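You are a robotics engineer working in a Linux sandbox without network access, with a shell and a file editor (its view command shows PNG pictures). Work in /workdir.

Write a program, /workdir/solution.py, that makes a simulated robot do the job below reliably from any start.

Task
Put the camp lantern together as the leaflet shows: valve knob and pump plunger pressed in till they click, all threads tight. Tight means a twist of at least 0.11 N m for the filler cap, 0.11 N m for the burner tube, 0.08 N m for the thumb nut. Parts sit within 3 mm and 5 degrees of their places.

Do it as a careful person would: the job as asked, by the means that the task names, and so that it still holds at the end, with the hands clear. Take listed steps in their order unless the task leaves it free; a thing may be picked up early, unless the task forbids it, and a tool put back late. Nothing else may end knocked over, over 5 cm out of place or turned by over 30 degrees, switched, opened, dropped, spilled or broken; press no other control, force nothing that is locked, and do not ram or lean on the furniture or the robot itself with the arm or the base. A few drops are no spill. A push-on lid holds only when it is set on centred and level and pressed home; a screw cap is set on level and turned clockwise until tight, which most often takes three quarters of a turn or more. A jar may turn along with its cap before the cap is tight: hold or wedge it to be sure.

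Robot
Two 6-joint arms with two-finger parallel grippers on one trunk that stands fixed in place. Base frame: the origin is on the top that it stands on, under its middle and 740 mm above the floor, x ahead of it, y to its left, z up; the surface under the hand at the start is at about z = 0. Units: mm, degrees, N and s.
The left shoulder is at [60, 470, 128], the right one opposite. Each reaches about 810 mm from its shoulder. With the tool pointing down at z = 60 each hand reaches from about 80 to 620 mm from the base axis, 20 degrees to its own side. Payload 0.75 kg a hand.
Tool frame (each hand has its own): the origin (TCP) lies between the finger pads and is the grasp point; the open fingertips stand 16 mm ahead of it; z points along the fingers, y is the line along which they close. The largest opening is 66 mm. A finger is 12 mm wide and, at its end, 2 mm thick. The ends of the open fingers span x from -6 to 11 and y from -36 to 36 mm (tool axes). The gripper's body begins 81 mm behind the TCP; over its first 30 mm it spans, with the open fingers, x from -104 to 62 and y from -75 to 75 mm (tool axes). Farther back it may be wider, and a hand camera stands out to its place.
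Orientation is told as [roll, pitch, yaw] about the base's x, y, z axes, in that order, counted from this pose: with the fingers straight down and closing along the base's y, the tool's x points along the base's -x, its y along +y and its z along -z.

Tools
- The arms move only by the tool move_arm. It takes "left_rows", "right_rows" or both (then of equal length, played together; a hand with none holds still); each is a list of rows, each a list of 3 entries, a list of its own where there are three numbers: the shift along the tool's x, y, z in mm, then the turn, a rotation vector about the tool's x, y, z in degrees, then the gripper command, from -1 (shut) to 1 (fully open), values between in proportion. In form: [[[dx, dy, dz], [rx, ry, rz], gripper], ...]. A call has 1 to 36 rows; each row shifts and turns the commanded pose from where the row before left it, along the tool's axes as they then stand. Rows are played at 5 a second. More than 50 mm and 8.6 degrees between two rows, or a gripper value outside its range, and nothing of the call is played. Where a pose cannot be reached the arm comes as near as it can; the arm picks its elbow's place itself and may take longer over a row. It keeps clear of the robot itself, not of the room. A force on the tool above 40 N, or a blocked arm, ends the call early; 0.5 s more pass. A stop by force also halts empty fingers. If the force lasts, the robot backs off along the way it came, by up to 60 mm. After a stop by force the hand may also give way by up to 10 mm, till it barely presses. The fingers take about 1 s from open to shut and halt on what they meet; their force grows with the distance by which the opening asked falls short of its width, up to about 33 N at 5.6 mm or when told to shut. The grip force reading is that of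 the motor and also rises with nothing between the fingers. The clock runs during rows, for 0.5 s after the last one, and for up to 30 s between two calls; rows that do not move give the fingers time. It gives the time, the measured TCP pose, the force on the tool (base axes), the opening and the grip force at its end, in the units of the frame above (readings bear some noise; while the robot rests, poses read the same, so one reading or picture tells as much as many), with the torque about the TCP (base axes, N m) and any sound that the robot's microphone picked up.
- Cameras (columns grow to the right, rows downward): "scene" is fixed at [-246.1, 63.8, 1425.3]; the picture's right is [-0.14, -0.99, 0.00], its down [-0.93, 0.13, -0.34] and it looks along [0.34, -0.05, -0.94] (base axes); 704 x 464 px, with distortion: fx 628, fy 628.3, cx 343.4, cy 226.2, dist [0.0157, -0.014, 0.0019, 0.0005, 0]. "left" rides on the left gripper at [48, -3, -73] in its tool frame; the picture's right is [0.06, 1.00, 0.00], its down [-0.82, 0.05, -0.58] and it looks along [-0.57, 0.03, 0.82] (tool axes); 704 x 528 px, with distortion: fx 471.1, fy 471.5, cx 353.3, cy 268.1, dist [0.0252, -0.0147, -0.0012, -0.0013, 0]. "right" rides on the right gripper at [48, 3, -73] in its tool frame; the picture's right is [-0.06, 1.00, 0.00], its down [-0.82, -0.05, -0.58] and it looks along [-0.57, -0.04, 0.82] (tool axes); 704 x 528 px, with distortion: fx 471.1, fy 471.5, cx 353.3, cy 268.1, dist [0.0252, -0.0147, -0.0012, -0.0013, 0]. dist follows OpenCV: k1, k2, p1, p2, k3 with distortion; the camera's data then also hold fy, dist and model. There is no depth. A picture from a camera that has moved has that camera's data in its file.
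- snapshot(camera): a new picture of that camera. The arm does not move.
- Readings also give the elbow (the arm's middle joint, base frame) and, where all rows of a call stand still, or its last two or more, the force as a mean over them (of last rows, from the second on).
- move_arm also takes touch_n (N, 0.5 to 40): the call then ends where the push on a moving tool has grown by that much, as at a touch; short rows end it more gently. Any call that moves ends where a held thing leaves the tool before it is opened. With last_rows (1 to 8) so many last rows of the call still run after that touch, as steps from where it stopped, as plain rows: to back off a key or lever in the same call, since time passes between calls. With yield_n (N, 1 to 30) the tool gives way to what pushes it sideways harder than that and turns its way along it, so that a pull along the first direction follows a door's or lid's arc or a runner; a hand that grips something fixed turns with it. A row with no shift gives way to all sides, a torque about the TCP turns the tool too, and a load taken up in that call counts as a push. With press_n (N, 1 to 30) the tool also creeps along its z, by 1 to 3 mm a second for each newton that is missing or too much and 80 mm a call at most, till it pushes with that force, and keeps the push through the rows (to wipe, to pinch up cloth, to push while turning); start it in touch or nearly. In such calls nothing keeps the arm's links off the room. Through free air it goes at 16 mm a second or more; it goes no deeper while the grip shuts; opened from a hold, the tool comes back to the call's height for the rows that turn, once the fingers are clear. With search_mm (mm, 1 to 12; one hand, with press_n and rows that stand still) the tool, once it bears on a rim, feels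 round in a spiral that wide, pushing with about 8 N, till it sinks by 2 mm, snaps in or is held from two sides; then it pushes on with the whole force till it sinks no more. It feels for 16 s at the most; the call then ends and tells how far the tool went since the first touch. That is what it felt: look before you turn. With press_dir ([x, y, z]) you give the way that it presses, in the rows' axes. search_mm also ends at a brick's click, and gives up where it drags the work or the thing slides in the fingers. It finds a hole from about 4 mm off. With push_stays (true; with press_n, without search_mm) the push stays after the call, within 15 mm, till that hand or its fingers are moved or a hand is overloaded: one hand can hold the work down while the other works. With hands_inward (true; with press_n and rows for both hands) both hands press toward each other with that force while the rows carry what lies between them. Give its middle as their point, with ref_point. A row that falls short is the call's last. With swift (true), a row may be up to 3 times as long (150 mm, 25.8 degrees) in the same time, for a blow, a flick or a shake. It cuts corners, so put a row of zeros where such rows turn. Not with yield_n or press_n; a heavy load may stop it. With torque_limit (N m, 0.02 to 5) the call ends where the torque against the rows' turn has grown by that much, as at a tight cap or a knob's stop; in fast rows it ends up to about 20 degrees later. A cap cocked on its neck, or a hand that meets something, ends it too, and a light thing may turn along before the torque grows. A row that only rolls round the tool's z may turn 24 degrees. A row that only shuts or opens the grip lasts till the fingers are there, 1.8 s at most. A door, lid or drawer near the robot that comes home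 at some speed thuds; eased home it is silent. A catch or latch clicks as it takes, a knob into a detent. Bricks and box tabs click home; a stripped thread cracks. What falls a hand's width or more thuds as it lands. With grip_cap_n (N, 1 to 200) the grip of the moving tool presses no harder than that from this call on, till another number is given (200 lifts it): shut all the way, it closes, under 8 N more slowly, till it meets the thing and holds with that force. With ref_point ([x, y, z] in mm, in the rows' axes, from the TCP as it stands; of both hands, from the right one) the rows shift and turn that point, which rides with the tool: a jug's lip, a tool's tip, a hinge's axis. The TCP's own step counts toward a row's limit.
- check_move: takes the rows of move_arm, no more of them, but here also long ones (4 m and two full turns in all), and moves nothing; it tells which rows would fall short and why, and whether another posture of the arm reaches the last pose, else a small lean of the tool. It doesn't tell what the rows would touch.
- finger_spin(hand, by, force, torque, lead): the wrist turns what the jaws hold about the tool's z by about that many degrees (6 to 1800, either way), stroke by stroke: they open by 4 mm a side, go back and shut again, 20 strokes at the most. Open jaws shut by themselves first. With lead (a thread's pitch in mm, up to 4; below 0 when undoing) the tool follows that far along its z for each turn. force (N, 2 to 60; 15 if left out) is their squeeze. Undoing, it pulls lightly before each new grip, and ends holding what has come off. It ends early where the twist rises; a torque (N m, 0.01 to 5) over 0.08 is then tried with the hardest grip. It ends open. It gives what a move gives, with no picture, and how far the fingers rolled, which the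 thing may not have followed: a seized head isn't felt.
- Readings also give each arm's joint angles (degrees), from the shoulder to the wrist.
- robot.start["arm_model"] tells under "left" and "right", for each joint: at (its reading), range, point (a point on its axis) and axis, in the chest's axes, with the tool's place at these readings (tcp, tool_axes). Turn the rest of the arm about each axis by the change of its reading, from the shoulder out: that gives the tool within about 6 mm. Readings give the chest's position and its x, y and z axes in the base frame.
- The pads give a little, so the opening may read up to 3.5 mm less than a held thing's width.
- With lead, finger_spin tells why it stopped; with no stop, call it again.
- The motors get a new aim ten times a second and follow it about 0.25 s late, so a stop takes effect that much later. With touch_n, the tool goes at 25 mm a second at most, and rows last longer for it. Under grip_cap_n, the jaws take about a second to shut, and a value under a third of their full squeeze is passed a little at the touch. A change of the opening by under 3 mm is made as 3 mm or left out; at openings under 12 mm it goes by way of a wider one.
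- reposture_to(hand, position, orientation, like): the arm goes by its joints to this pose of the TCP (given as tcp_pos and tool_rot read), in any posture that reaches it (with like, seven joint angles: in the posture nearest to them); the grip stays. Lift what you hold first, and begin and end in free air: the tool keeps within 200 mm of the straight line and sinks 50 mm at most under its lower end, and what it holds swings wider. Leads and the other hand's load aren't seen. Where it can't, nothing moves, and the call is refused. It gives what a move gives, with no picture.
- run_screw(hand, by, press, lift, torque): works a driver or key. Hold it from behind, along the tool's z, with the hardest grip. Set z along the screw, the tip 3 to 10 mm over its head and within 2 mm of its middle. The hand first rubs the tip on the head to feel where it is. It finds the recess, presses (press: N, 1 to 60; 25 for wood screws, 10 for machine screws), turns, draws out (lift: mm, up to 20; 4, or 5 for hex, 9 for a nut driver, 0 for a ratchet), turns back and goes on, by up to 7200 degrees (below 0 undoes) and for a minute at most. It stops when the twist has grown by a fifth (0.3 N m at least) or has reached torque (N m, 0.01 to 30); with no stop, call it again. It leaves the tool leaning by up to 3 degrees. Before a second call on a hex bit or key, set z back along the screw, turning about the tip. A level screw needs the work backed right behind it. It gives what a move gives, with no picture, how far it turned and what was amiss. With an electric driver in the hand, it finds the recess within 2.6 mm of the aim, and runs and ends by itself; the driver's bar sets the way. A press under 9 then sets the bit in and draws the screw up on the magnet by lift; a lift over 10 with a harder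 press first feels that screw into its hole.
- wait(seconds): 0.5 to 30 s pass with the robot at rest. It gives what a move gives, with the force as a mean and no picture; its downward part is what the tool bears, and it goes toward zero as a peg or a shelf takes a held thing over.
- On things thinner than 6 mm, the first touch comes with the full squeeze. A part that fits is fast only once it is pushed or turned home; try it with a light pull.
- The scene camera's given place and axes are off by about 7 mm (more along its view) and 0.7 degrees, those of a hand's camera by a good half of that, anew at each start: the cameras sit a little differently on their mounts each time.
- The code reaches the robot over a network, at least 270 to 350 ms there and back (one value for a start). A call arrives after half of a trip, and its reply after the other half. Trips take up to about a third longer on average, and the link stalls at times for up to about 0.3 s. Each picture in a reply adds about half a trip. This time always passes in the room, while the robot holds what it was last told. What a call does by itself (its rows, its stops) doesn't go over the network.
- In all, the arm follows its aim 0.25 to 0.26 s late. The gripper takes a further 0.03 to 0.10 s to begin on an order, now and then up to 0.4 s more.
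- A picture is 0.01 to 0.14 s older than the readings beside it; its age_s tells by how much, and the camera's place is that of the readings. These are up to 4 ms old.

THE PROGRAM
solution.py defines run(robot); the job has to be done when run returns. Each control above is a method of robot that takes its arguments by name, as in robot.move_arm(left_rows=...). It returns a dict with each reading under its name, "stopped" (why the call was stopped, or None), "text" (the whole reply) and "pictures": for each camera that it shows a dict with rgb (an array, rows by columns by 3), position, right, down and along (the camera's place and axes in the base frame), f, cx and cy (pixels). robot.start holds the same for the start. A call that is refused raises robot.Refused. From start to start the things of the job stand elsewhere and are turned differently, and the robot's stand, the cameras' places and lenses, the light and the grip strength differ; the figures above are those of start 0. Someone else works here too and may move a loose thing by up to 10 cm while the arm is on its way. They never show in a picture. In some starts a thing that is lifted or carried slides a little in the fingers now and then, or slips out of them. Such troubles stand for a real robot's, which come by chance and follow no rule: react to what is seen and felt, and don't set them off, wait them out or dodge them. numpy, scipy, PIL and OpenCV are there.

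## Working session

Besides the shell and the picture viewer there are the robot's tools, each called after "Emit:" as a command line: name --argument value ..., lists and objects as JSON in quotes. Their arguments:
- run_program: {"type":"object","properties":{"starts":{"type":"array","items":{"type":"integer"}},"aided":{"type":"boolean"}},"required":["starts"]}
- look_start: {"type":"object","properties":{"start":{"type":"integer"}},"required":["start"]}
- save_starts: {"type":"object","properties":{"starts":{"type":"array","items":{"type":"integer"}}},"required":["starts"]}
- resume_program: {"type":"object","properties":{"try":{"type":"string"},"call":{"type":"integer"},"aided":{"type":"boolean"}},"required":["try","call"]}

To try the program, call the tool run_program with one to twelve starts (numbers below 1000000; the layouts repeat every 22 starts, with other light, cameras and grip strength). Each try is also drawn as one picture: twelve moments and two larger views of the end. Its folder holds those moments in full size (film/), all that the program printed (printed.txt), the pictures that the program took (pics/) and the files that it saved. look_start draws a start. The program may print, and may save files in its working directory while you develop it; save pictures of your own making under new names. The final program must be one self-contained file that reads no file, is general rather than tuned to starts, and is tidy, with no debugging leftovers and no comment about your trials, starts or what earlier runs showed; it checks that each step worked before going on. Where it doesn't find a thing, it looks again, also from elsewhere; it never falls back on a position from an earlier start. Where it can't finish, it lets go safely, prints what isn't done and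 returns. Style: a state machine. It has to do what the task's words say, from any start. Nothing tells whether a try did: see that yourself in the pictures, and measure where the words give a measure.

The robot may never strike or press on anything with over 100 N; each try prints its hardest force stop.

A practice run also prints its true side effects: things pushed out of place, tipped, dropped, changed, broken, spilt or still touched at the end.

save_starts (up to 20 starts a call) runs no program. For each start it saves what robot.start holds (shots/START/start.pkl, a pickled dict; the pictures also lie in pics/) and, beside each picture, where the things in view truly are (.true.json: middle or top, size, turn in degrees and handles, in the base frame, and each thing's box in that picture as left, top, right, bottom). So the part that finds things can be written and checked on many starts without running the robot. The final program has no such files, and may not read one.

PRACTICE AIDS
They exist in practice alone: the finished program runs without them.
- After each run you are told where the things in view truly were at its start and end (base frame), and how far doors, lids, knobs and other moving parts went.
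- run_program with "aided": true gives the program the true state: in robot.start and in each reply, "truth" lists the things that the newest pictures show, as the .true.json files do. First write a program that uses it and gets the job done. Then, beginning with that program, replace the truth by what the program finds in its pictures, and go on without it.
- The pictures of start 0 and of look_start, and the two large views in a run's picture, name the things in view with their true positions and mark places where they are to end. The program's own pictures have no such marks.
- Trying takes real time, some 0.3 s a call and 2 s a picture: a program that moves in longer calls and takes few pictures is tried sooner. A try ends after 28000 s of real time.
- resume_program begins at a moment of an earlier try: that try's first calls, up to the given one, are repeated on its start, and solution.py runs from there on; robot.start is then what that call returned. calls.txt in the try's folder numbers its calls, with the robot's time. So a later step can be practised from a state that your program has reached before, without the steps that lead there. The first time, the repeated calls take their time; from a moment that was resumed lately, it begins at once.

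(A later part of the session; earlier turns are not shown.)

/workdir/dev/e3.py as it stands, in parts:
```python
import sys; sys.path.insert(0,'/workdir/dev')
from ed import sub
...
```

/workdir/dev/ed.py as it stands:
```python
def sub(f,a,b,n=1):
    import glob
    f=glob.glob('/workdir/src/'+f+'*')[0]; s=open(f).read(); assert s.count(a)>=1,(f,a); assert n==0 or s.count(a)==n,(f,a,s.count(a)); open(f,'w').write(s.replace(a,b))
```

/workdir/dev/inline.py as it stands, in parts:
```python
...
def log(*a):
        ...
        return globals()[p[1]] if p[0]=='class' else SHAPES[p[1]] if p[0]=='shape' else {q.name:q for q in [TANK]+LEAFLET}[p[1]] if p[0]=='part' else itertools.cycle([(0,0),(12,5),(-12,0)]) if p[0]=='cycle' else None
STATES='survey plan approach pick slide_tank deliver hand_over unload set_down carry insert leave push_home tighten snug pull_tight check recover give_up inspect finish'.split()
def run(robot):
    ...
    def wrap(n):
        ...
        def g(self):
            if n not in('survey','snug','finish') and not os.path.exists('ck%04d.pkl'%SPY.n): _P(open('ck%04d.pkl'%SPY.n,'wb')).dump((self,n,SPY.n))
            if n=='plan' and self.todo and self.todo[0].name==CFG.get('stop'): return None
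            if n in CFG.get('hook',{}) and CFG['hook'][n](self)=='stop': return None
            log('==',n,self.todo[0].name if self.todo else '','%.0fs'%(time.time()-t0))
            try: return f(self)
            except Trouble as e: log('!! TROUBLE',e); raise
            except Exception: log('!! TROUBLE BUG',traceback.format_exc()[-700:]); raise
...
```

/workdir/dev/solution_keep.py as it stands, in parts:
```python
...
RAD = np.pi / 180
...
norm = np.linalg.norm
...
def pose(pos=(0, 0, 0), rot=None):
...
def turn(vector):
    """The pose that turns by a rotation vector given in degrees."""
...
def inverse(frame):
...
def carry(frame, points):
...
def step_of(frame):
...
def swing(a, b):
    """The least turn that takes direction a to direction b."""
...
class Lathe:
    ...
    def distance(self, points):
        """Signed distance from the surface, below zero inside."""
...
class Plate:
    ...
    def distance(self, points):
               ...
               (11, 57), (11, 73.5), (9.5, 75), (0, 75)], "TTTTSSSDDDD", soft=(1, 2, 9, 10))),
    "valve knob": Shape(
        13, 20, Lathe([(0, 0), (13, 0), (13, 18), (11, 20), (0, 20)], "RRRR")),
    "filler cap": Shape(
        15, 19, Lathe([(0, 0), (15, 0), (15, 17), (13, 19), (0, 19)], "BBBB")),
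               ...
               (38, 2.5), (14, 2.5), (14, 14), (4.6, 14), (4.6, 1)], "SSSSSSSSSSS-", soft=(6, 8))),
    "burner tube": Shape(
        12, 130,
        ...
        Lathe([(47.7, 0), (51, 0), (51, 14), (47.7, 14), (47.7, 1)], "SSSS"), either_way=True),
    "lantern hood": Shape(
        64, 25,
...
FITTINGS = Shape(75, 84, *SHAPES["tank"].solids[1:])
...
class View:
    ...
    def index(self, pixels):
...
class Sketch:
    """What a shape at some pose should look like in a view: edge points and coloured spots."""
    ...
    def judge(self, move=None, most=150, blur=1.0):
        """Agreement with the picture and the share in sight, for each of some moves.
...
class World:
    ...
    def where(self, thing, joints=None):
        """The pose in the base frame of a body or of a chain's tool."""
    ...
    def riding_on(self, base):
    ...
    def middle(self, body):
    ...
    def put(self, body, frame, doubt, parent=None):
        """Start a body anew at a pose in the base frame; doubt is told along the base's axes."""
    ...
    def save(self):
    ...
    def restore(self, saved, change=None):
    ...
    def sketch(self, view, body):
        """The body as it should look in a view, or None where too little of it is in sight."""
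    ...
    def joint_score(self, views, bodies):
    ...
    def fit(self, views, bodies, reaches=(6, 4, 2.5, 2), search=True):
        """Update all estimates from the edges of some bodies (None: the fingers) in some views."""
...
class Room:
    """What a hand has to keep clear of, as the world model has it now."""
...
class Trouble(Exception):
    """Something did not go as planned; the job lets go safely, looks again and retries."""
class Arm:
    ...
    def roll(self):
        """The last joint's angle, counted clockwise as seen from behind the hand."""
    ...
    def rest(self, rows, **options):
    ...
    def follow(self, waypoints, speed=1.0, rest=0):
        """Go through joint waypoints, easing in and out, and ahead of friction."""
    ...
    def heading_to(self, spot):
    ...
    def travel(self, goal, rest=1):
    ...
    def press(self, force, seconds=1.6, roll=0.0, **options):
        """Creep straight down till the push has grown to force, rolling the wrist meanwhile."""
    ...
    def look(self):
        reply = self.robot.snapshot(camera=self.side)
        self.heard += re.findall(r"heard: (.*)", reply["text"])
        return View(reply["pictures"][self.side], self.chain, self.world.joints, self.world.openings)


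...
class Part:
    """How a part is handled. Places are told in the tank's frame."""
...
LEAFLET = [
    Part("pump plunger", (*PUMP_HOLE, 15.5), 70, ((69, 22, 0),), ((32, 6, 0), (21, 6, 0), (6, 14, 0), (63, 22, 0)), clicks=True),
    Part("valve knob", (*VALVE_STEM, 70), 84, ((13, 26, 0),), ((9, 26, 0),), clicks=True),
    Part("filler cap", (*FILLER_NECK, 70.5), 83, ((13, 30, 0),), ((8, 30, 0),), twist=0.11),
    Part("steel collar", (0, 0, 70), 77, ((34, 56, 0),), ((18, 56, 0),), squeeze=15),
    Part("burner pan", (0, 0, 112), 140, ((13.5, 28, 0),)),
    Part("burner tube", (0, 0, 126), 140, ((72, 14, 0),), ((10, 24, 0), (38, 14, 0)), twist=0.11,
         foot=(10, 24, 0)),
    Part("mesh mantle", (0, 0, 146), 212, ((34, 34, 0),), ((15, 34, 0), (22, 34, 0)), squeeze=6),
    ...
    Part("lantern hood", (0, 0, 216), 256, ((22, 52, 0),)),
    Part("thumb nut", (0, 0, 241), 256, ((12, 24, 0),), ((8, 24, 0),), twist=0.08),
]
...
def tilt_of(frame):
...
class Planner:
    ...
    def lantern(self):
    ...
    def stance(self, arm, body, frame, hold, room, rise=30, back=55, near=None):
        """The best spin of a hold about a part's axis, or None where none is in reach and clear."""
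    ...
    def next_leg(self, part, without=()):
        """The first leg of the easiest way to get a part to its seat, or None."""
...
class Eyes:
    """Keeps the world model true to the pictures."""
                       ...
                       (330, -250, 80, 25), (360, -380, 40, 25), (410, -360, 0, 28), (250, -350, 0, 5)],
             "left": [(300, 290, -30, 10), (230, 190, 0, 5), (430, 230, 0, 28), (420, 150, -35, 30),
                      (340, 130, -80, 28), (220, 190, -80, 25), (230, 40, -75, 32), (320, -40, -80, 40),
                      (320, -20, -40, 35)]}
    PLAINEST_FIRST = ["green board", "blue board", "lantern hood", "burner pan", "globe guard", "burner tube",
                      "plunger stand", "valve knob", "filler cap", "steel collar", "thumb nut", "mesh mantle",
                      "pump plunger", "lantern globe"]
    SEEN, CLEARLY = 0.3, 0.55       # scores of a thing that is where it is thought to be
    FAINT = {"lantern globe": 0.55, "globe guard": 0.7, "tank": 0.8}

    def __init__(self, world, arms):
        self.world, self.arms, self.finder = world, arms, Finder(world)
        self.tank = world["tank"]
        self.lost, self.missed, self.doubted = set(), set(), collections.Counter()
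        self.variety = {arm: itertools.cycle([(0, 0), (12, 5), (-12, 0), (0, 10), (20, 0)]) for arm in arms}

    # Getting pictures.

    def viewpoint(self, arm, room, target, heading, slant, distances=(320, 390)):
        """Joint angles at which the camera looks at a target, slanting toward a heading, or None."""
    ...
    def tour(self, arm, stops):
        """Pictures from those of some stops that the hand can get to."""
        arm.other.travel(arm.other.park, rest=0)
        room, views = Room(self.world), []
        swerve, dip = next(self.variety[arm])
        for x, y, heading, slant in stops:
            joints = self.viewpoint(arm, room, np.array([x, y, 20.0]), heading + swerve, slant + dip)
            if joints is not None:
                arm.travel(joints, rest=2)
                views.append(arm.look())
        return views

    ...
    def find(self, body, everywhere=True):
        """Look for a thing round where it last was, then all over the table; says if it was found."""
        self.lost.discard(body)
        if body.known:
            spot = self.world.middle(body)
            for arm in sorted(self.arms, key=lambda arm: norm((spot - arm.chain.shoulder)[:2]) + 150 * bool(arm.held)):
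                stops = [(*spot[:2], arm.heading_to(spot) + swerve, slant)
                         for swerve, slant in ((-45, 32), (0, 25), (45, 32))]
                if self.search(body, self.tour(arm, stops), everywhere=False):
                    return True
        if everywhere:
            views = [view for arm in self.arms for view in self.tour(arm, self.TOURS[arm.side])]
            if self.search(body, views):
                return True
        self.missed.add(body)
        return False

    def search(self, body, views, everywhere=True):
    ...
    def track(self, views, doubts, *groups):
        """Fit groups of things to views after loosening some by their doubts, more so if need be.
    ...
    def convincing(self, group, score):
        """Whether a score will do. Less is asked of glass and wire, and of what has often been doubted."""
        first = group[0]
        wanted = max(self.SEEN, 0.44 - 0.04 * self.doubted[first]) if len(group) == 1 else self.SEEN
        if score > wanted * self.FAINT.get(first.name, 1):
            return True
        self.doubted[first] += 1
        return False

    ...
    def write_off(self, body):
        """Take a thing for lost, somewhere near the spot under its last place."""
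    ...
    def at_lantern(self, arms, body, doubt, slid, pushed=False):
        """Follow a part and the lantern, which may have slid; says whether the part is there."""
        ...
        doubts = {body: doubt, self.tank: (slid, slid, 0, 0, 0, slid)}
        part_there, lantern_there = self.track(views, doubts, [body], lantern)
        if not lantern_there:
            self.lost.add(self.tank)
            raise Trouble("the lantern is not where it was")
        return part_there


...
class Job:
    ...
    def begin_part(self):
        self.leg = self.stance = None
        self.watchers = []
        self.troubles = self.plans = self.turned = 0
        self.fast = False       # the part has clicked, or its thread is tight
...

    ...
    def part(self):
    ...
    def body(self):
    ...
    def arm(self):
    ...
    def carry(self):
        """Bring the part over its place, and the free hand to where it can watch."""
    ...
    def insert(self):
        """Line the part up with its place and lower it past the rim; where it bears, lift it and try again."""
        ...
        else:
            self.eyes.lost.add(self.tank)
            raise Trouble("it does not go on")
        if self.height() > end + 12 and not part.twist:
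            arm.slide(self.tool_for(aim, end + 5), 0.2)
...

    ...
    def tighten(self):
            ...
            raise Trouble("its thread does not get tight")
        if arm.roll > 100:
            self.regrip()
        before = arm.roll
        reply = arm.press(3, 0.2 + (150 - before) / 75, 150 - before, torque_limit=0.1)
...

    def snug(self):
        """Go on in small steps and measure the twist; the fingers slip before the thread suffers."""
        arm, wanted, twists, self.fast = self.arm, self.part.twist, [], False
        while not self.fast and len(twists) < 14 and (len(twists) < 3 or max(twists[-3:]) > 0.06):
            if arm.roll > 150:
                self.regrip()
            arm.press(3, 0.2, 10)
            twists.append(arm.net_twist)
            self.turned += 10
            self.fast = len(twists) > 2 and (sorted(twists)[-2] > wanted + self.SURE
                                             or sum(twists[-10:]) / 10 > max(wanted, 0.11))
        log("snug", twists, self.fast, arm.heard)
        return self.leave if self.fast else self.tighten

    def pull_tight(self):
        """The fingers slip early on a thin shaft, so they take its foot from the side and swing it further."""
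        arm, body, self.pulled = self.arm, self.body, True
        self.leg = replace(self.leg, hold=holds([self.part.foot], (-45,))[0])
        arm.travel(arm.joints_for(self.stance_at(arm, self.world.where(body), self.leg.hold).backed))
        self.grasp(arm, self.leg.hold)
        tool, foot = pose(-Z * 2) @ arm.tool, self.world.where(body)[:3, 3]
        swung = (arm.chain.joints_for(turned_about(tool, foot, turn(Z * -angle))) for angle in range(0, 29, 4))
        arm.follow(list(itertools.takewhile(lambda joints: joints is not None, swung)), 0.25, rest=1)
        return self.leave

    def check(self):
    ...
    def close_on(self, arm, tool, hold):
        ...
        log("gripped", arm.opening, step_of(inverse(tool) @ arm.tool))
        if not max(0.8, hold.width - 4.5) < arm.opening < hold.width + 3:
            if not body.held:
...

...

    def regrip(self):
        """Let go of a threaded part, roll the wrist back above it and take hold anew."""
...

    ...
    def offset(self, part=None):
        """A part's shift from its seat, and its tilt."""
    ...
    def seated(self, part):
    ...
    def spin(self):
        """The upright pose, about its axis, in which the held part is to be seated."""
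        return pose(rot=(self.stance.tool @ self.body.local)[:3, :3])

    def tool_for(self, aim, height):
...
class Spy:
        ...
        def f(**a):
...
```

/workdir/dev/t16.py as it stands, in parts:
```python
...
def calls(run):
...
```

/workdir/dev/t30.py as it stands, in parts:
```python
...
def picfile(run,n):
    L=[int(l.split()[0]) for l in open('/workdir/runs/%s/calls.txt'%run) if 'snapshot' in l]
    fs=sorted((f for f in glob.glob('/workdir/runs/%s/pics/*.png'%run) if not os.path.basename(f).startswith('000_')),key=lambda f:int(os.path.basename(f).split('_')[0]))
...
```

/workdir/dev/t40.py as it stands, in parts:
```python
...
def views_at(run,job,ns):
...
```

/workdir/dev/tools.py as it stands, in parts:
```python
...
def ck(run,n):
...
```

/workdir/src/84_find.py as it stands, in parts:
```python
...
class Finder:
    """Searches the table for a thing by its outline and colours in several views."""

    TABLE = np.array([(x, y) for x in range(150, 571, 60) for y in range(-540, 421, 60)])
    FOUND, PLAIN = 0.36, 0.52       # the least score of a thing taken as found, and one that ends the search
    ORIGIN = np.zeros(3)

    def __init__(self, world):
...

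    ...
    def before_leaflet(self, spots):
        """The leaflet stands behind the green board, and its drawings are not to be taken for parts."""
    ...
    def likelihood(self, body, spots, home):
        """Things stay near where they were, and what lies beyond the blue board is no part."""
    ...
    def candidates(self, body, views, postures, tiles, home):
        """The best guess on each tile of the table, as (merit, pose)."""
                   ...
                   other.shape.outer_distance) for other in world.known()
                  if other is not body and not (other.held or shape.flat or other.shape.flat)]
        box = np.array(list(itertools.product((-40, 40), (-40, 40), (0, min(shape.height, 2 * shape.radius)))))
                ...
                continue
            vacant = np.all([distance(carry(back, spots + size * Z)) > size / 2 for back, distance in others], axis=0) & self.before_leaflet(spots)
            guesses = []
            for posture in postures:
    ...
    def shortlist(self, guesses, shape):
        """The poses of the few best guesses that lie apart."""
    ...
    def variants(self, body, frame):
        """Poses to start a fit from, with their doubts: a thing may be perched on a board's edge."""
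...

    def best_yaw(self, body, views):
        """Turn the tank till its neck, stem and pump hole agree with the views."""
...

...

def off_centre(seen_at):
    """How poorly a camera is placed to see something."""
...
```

```bash
cd /workdir; cp -r src dev/src_029; cat > /tmp/e1.py <<'E'
import sys; sys.path.insert(0,'/workdir/dev')
from ed import sub
# parts
sub('80','''         foot=(10, 24, 0)),''','''         foot=(15, 24, 0)),''')
sub('80','''Part("thumb nut", (0, 0, 241)''','''Part("thumb nut", (0, 0, 242)''')
# job
sub('90','''        self.watchers = []
        self.troubles''','''        self.watchers, self.gripped = [], 0
        self.troubles''')
sub('90','''        else:
            self.eyes.lost.add(self.tank)
            raise Trouble("it does not go on")''','''        else:
            raise Trouble("it does not go on")''')
sub('90','''        if arm.roll > 100:
            self.regrip()
        before''','''        if self.needs_regrip(100):
            self.regrip()
        before''')
sub('90','''        """Go on in small steps and measure the twist; the fingers slip before the thread suffers."""
        arm, wanted, twists, self.fast = self.arm, self.part.twist, [], False
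        while not self.fast and len(twists) < 14 and (len(twists) < 3 or max(twists[-3:]) > 0.06):
            if arm.roll > 150:
                self.regrip()
            arm.press(3, 0.2, 10)
            twists.append(arm.net_twist)
            self.turned += 10
            self.fast = len(twists) > 2 and (sorted(twists)[-2] > wanted + self.SURE
                                             or sum(twists[-10:]) / 10 > max(wanted, 0.11))
        log("snug", twists, self.fast, arm.heard)
        return self.leave if self.fast else self.tighten
''','''        """Go on in small steps and measure the twist; the fingers slip before the thread suffers."""
        arm, part, twists, self.fast = self.arm, self.part, [], False
        steps, mean = (5, 0.1) if part.foot else (10, 0.11)
        while not self.fast and len(twists) < 14 and (len(twists) < 3 or max(twists[-3:]) > 0.06):
            if self.needs_regrip(150):
                self.regrip()
            arm.press(3, 0.2, 10)
            twists.append(arm.net_twist)
            self.turned += 10
            if twists[-1] > 0.25 and self.turned < 400 and self.offset()[2] > 2.2:
                return self.back_off
            self.fast = len(twists) > 2 and (sorted(twists)[-2] > part.twist + self.SURE
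                                             or sum(twists[-steps:]) / steps > mean)
        log("snug", twists, self.fast, arm.heard)
        return self.leave if self.fast else self.tighten

    def back_off(self):
        """A thread that binds at its start is cocked: turn it back and let the part right itself."""
        self.arm.press(3, 0.8, max(-60, -165 - self.arm.roll))
        self.regrip()
        return self.tighten
''')
sub('90','''        tool, foot = pose(-Z * 2) @ arm.tool, self.world.where(body)[:3, 3]
''','''        tool, foot = arm.tool, self.world.where(body)[:3, 3]
''')
sub('90','''        arm.follow(list(itertools.takewhile(lambda joints: joints is not None, swung)), 0.25, rest=1)
''','''        arm.follow(list(itertools.takewhile(lambda joints: joints is not None, swung)), 0.25, rest=1)
        log("pulled", arm.opening, step_of(arm.tool @ inverse(tool))[5])
''')
sub('90','''        if not max(0.8, hold.width - 4.5) < arm.opening < hold.width + 3:''','''        self.gripped = arm.opening
        if not max(0.8, hold.width - 4.5) < arm.opening < hold.width + 3.5:''')
sub('90','''    def regrip(self):''','''    def needs_regrip(self, most_roll):
        """Whether the wrist is near the end of its roll, or the part is working its way out of the fingers."""
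        return self.arm.roll > most_roll or self.arm.opening < self.gripped - 1.5

    def regrip(self):''')
sub('90','''        """The upright pose, about its axis, in which the held part is to be seated."""
        return pose(rot=(self.stance.tool @ self.body.local)[:3, :3])
''','''        """How the held part is to be turned at its seat. The hand makes up for a tilt, unless it has to roll."""
        frame = pose(rot=(self.stance.tool @ self.body.local)[:3, :3])
        return frame if self.part.twist else swing(frame[:3, 2], Z) @ frame
''')
# finder
sub('84','''for x in range(150, 571, 60) for y''','''for x in range(90, 571, 60) for y''')
sub('84','''    ORIGIN = np.zeros(3)
''','''    FAINT = {"lantern globe": 0.55, "globe guard": 0.7, "tank": 0.8}     # glass, wire and what is hidden score less
    SEATS = {part.name: part.seat for part in LEAFLET}
    ORIGIN = np.zeros(3)
''')
sub('84','''                  if other is not body and not (other.held or shape.flat or other.shape.flat)]''',
'''                  if body not in (other, other.parent) and not (other.held or shape.flat or other.shape.flat)]''')
sub('84','''            vacant = np.all([distance(carry(back, spots + size * Z)) > size / 2 for back, distance in others], axis=0) & self.before_leaflet(spots)
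''','''            vacant = self.before_leaflet(spots) & np.all(
                [distance(carry(back, spots + size * Z)) > size / 2 for back, distance in others], axis=0)
''')
s=open('/workdir/src/84_find.py').read()
a=s.index('    def best_yaw'); b=s.index('def off_centre')
s=s[:a]+'''    def turn_tank(self, views, reach=180):
        """Turn the tank, by some degrees at most, till its neck, stem and pump hole agree with the views.

        Says whether it has turned.
        """
        world, tank = self.world, self.world["tank"]
        marks = [(FITTINGS, pose())] + [(other.shape, other.local) for other in world.riding_on(tank)
                                        if norm(other.local[:2, 3]) > 20]
        sights = [(view, world.seen_at(view, tank)) for view in views if world.score([view], tank)[1] > 0.2]

        def merit(yaw):
            sketches = [Sketch(view, shape, seen_at @ turn(Z * yaw) @ local, spacing=3)
                        for view, seen_at in sights for shape, local in marks]
            return sum(np.multiply(*sketch.judge(blur=1.8))[0] for sketch in sketches) - 0.06 * (abs(yaw) > 4)

        yaw = max(sorted(range(-reach, reach + 1, 4), key=abs), key=merit)
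        log("yaw", yaw, merit(yaw), merit(0))
        if abs(yaw) > 4 or reach == 180:
            world.put(tank, world.where(tank) @ turn(Z * yaw), (3, 3, 0.05, 0.02, 0.02, 3))
        return abs(yaw) > 4

    def try_pose(self, body, views, frame, doubt, parent):
        """Fit a thing, with what rides on it, from a starting pose; gives its score."""
        world, group = self.world, [body] + self.world.riding_on(body)
        world.put(body, frame, doubt, parent)
        views = sorted(views, key=lambda view: off_centre(world.seen_at(view, body)))[:6]
        views = [view for view in views if world.joint_score([view], group)[1] > 0.25]
        if body.name == "tank":
            for view in views:
                world.fit([view], group, (10, 6, 4))
            self.turn_tank(views)
        if views:
            world.fit(views, group)
        score, seen = world.joint_score(views, group)
        return score * min(1, seen / 0.5)

    def expected(self, body):
        """Starting poses where a thing was last, and at its place on the lantern."""
        world, tank, starts = self.world, self.world["tank"], []
        if body is tank and body.known:
            starts.append((world.where(tank), (8, 8, 0.05, 0.02, 0.02, 4), None))
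        if body.parent is tank:
            starts.append((world.where(body), (2, 2, 2, 2, 2, 0), tank))
        if body.known and body.name in self.SEATS:
            seat = world.where(tank) @ pose(self.SEATS[body.name])
            if norm((seat - world.where(body))[:2, 3]) < 30:
                starts.append((seat, (0.5, 0.5, 4, 1, 1, 0), tank))
        return starts

    def find(self, body, views, everywhere=True, alone=False):
        """Search the whole table, or round a thing's last place; says whether it was found."""
        world, home, tries = self.world, self.home(body), []
        before = world.save(), [view.slip for view in views]

        def rewind(state, slips):
            world.restore(state)
            for view, slip in zip(views, slips):
                view.slip = slip

        def attempt(frame, doubt, parent, least):
            score = self.try_pose(body, views, frame, doubt, parent) * self.likelihood(body, frame[:3, 3], home)
            log("   try", body.name, score, world.middle(body), tilt_of(world.where(body)))
            if score > max([least] + [best + 0.025 for best, _ in tries]):
                tries.append((score, (world.save(), [view.slip for view in views])))
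            rewind(*before)

        for start in self.expected(body):
            attempt(*start, self.PLAIN * self.FAINT.get(body.name, 1))
        tiles = self.TABLE if everywhere else self.TABLE[abs(self.TABLE - home[:2]).max(1) < 150]
        for postures in self.postures(body):
            guesses = [guess for some in ([[view] for view in views] if alone else [views])
                       for guess in self.candidates(body, some, postures, tiles, home)]
            for guess in self.shortlist(guesses, body.shape):
                for variant in self.variants(body, guess):
                    attempt(*variant, None, self.FOUND)
            if tries and tries[-1][0] > self.PLAIN:
                break
        if tries:
            rewind(*tries[-1][1])
        return bool(tries)


'''+s[b:]
open('/workdir/src/84_find.py','w').write(s)
# eyes
sub('85','''    FAINT = {"lantern globe": 0.55, "globe guard": 0.7, "tank": 0.8}
''','''    # Other headings and slants for a viewpoint that is out of reach, the nearest first.
    SWERVES = sorted(itertools.product(range(-90, 91, 15), (0, -12, 12, -24)),
                     key=lambda swerve: abs(swerve[0]) + 2 * abs(swerve[1]))
''')
sub('85','''wanted * self.FAINT.get''','''wanted * Finder.FAINT.get''')
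sub('85','''        """Pictures from those of some stops that the hand can get to."""
        arm.other.travel(arm.other.park, rest=0)
        room, views = Room(self.world), []
        swerve, dip = next(self.variety[arm])
        for x, y, heading, slant in stops:
            joints = self.viewpoint(arm, room, np.array([x, y, 20.0]), heading + swerve, slant + dip)
            if joints is not None:
''','''        """Pictures from some stops, or from as near to them as the hand can get."""
        arm.other.travel(arm.other.park, rest=0)
        room, views = Room(self.world), []
        for x, y, heading, slant in np.add(stops, (0, 0, *next(self.variety[arm]))):
            postures = (self.viewpoint(arm, room, np.array([x, y, 20.0]), heading + swerve, slant + dip)
                        for swerve, dip in self.SWERVES)
            joints = next((joints for joints in postures if joints is not None), None)
            if joints is not None:
''')
sub('85','''                stops = [(*spot[:2], arm.heading_to(spot) + swerve, slant)
                         for swerve, slant in ((-45, 32), (0, 25), (45, 32))]
''','''                stops = [(spot[0] + x, spot[1] + y, arm.heading_to(spot) + swerve, 30)
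                         for x, y, swerve in ((0, 60, 45), (60, 0, 15), (-60, 0, -15), (0, -60, -45))]
''')
sub('85','''        part_there, lantern_there = self.track(views, doubts, [body], lantern)
''','''        part_there, lantern_there = self.track(views, doubts, [body], lantern)
        if lantern_there and any(Finder.SEATS[body.name][:2]) and self.finder.turn_tank(views, 40):
            part_there, lantern_there = self.track(views, doubts, [body], lantern)
''')
E
python /tmp/e1.py; sed -i "s/snug pull_tight/snug back_off pull_tight/; s/('survey','snug','finish')/('survey','snug','back_off','finish')/" dev/inline.py; dev/build.sh; cat dev/build.sh
```

```text
#!/bin/bash
# build.sh: dev build (logging inlined) -> solution.py ; build.sh final: clean build -> solution.py
cd /workdir; cat src/*.py > dev/sol.py
grep -vE '^\s*(log|keep)\(' dev/sol.py > dev/final.py
if [ "$1" = final ]; then cp dev/final.py solution.py; else cat dev/sol.py dev/inline.py dev/cfg.py > solution.py; fi
python3 -c "import ast;ast.parse(open('solution.py').read());ast.parse(open('dev/final.py').read())"
```

```bash
cd /workdir; cat > /tmp/e2.py <<'E'
import sys; sys.path.insert(0,'/workdir/dev')
from ed import sub
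sub('84','''            return [[pose()]]
''','''            return [[pose(rot=self.world.where(body)[:3, :3] if body.known else None)]]
''')
E
python /tmp/e2.py; dev/build.sh; cat > dev/t41.py <<'E'
from t40 import *
import io,contextlib
for run in sys.argv[1:]:
    L=[l.split() for l in open('/workdir/runs/%s/log.txt'%run)]
    out=[]
    for l in L:
        if l[2]=='==' and l[3] in('insert','check') and l[5] in('plunger','knob','cap'):
            n=int(l[0])
            try: job=ck(run,n)
            except Exception: continue
            if len(job.watchers)<2: out.append('one'); continue
            rec=[]; sol.log=lambda *a:rec.append(a)
            V=iter(views_at(run,job,[n+1,n+2]))
            for a in job.arms: a.look=lambda:next(V)
            if l[3]=='check': job.world.put(job.body, job.planner.seat(job.part), (0.3, 0.3, 0, 0.3, 0.3, 0), job.tank)
            try: job.eyes.at_lantern(job.watchers,job.body,1.5*np.array((1,1,1,2,2,2)),1)
            except Trouble as e: out.append('T')
            out+=['%s%d:%d(%.2f/%.2f)'%(l[3][0],n,*r[1:]) for r in rec if r[0]=='yaw']
    print(run,' '.join(out),flush=True)
E
cd dev; export OMP_NUM_THREADS=1; (python t41.py 029_start{66,69,71,72,73} > /tmp/a.txt 2>&1 & python t41.py 029_start{74,77,80,82,84} > /tmp/b.txt 2>&1; wait); cat /tmp/a.txt /tmp/b.txt
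```

```text
029_start66 i68:0(0.91/0.91) c115:0(1.08/1.08) i156:0(0.73/0.73) c209:0(2.54/2.54) i253:0(0.99/0.99) c319:0(2.43/2.43)
029_start69 i85:0(0.36/0.36) c119:0(0.47/0.47)
029_start71 i73:0(0.20/0.20) c110:0(0.40/0.40) i153:0(0.66/0.66) i188:0(0.90/0.90) c242:0(2.14/2.14) i287:0(0.54/0.54) c349:0(1.44/1.44)
029_start72 i90:0(0.85/0.85) c143:0(1.05/1.05) i184:0(0.24/0.24) c219:0(1.92/1.92) i259:0(0.91/0.91) c325:0(2.09/2.09)
029_start73 i67:0(0.89/0.89) c107:0(1.20/1.20) i151:0(0.81/0.81) c211:0(2.32/2.32) i255:0(0.80/0.80) c333:0(2.71/2.71)
029_start74 i138:0(0.82/0.82) c175:0(0.59/0.59) i234:0(0.54/0.54) c274:0(1.78/1.78) i319:0(0.96/0.96) T one
029_start77 i84:0(0.77/0.77) c118:0(1.43/1.43) i172:0(0.94/0.94) c213:0(2.39/2.39) i300:0(1.01/1.01) c371:0(2.24/2.24)
029_start80 i79:0(0.54/0.54) c111:0(1.14/1.14) i152:0(0.91/0.91) c211:0(2.24/2.24) i252:0(1.13/1.13) c315:0(2.98/2.98)
029_start82 i77:-8(0.64/0.02) i201:-28(0.64/0.02) i383:0(0.33/0.33) c423:0(0.41/0.41) i463:0(0.87/0.87) c505:0(2.25/2.25) i546:0(1.16/1.16) c613:0(1.59/1.59)
029_start84 i83:0(0.53/0.53) c123:0(0.63/0.63) i176:0(1.07/1.07) c217:0(2.24/2.24) i264:0(1.02/1.02) c332:0(1.69/1.69)
```

```bash
cd /workdir; cat > dev/t42.py <<'E'
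from t40 import *
def snaps(run,a,b): return [n for n in (int(l.split()[0]) for l in open('/workdir/runs/%s/calls.txt'%run) if 'snapshot' in l) if a<n<=b]
def yaw(w,b): f=w.where(b); return round(np.arctan2(f[1,0],f[0,0])/RAD)
for run,n,m,name,shift in (('029_start74',905,910,'tank',0),('029_start74',905,910,'tank',60),('029_start73',651,658,'tank',0),('029_start66',0,0,'burner tube',0),('029_start66',0,0,'burner tube',-1),('029_start74',348,355,'tank',0),('029_start69',129,133,'valve knob',0)):
    if not n:
        L=[l.split() for l in open('/workdir/runs/%s/log.txt'%run)]
        n=[int(l[0]) for l in L if l[2:4]==['==','plan'] and int(l[0])>551][0]; m=[int(l[0]) for l in L if l[2]=='search' and int(l[0])>551][0]
    job=ck(run,n); w=job.world; b=w[name]
    sol.log=lambda *a:print('  ',*[np.round(x,2) if not isinstance(x,str) else x for x in a]) if 'try' in a[0] else None
    V=views_at(run,job,snaps(run,n,m))
    if shift>0: w.put(b,pose([shift,-20,0])@w.where(b),[1]*6)
    if shift<0: job.eyes.write_off(b)
    t=time.time(); r=job.eyes.search(b,V,False)
    print(run,name,len(V),r,w.middle(b),yaw(w,b),b.parent and b.parent.name,'%.0fs'%(time.time()-t))
E
cd dev; python t42.py
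```

```text
      try tank 0.57 [ 355.04 -123.44   69.93] 0.09
      try tank 0.57 [ 355.01 -123.51   69.98] 0.09
029_start74 tank 2 True [ 355.04 -123.44   69.93] 71 None 5s
      try tank 0.01 [ 427.65 -163.17   69.95] 0.06
      try tank 0.58 [ 355.14 -123.51   69.98] 0.09
029_start74 tank 2 True [ 355.14 -123.51   69.98] 71 None 5s
      try tank 0.7 [ 294.98 -115.83   69.92] 0.05
      try tank 0.73 [ 295.21 -117.16   69.9 ] 0.05
029_start73 tank 3 True [ 295.21 -117.16   69.9 ] -54 None 7s
      try burner tube 0.73 [279.61 -89.33 191.32] 0.06
      try burner tube 0.72 [279.53 -89.39 191.38] 0.07
      try burner tube 0.17 [223.67  17.14  64.84] 1.08
      try burner tube 0.22 [347.59  92.92  70.98] 0.65
      try burner tube 0.24 [196.27  80.07  71.07] 0.22
029_start66 burner tube 3 True [279.61 -89.33 191.32] -21 tank 2s
      try burner tube 0.73 [279.52 -89.39 191.39] 0.06
      try burner tube 0.16 [223.56  16.86  64.81] 1.15
      try burner tube 0.22 [347.5   93.02  70.96] 0.63
      try burner tube 0.24 [196.43  79.82  71.08] 0.33
029_start66 burner tube 3 True [279.52 -89.39 191.39] -21 tank 2s
      try tank 0.82 [ 357.4  -120.27   69.97] 0.04
      try tank 0.82 [ 357.65 -120.32   69.96] 0.04
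029_start74 tank 3 True [ 357.4  -120.27   69.97] 72 None 6s
      try valve knob 0.85 [ 93.22 140.15   9.93] 0.22
029_start69 valve knob 2 True [ 93.22 140.15   9.93] 0 None 1s
```

```bash
cd /workdir; cat > dev/t43.py <<'E'
from t40 import *
job=ck('029_start69',129); w=job.world; sol.log=lambda *a:None
P={p.name:p for p in LEAFLET}
for spot in ((169,199),(307,-415),(226,-472),(175,-290),(460,-470),(467,353),(509,0),(300,-100),(90,140)):
    out=[]
    for arm in job.arms:
        s=np.array([*spot,10.]); room=Room(w); t=time.time()
        stops = [(s[0] + x, s[1] + y, arm.heading_to(s) + swerve, 30) for x, y, swerve in ((0, 60, 45), (60, 0, 15), (-60, 0, -15), (0, -60, -45))]
        out.append([next(((sw,d) for sw,d in Eyes.SWERVES if job.eyes.viewpoint(arm,room,np.array([x,y,20.]),h+sw,sl+d) is not None),None) for x,y,h,sl in stops])
    print(spot,out,'%.1f'%(time.time()-t))
for name,spots in (('valve knob',((93,140),(70,200),(110,80),(75,290),(130,30))),('filler cap',((70,160),))):
  for spot in spots:
    b=w[name]; old=w.where(b); w.put(b,pose([*spot,0]),[1]*6); t=time.time()
    leg=next(filter(None,(p.next_leg(P[name]) for p in (job.planner,job.fitter))),None)
    print(name,spot,leg and (leg.arm.side,round(leg.cost,1),step_of(leg.hold.frame),None if leg.rest is None else leg.rest[:3,3]),'%.1f'%(time.time()-t)); w.put(b,old,[1]*6)
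job=ck('029_start80',[int(l.split()[0]) for l in open('/workdir/runs/029_start80/log.txt') if '== plan lantern hood' in l][0]); w=job.world; sol.log=lambda *a:None
for name,spots in (('lantern hood',((80,-240),(90,-180),(100,-300),(130,-130))),):
  for spot in spots:
    b=w[name]; old=w.where(b); w.put(b,pose([*spot,0]),[1]*6); t=time.time()
    leg=next(filter(None,(p.next_leg(P[name]) for p in (job.planner,job.fitter))),None)
    print(name,spot,leg and (leg.arm.side,round(leg.cost,1),step_of(leg.hold.frame),None if leg.rest is None else leg.rest[:3,3]),'%.1f'%(time.time()-t)); w.put(b,old,[1]*6)
E
cd dev; python t43.py
```

```text
(169, 199) [[None, None, None, (75, 12)], [(-15, 0), (0, 0), (-30, 0), (0, 0)]] 0.0
(307, -415) [[(0, 0), (0, 0), (0, -12), (0, 0)], [None, None, None, None]] 0.0
(226, -472) [[(0, -12), (15, 0), (0, -24), (-45, 0)], [None, None, None, None]] 0.0
(175, -290) [[(0, 0), (0, 0), (0, -12), (0, -12)], [None, None, None, None]] 0.0
(460, -470) [[(0, 0), (0, 0), (0, 0), (0, 0)], [None, None, None, None]] 0.0
(467, 353) [[None, None, None, None], [(0, 0), (0, 0), (0, 0), (0, 0)]] 0.0
(509, 0) [[None, None, (0, 12), (0, 12)], [(0, 12), None, (0, 12), None]] 0.0
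(300, -100) [[(0, 0), (0, 0), (0, 0), (0, 0)], [(-15, 0), (0, 12), (0, 12), (45, 12)]] 0.0
(90, 140) [[None, (15, 12), None, None], [(0, -24), (-15, 0), (-30, 12), (0, 12)]] 0.0
valve knob (93, 140) ('left', np.float64(14.9), array([   5.5 ,    0.  ,   22.53,   -0.  , -150.  ,   -0.  ]), array([220.,  10.,   0.])) 1.0
valve knob (70, 200) ('left', np.float64(14.6), array([   5.5 ,    0.  ,   22.53,   -0.  , -150.  ,   -0.  ]), array([220.,  10.,   0.])) 1.0
valve knob (110, 80) ('left', np.float64(14.9), array([   5.5 ,    0.  ,   22.53,   -0.  , -150.  ,   -0.  ]), array([220.,  10.,   0.])) 0.7
valve knob (75, 290) ('left', np.float64(11.0), array([   2.85,    0.  ,   23.63,   -0.  , -165.  ,   -0.  ]), array([215., -15.,   0.])) 0.4
valve knob (130, 30) ('left', np.float64(14.9), array([   5.5 ,    0.  ,   22.53,   -0.  , -150.  ,   -0.  ]), array([220.,  10.,   0.])) 0.9
filler cap (70, 160) ('left', np.float64(15.5), array([   5.5 ,    0.  ,   22.53,   -0.  , -150.  ,   -0.  ]), array([220.,  10.,   0.])) 1.1
lantern hood (80, -240) ('right', np.float64(3.8), array([ -1.81,   0.  ,  28.76,   0.  , 165.  ,   0.  ]), None) 0.2
lantern hood (90, -180) ('right', np.float64(6.2), array([ -2.85,   0.  ,  32.63,   0.  , 165.  ,   0.  ]), None) 0.2
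lantern hood (100, -300) ('right', np.float64(4.1), array([   1.81,    0.  ,   28.76,   -0.  , -165.  ,   -0.  ]), None) 0.2
lantern hood (130, -130) ('right', np.float64(4.6), array([ -1.81,   0.  ,  28.76,   0.  , 165.  ,   0.  ]), None) 0.2
```

```bash
cd /workdir
dev/build.sh; cat dev/cfg.py
```

```text
(no output)
```

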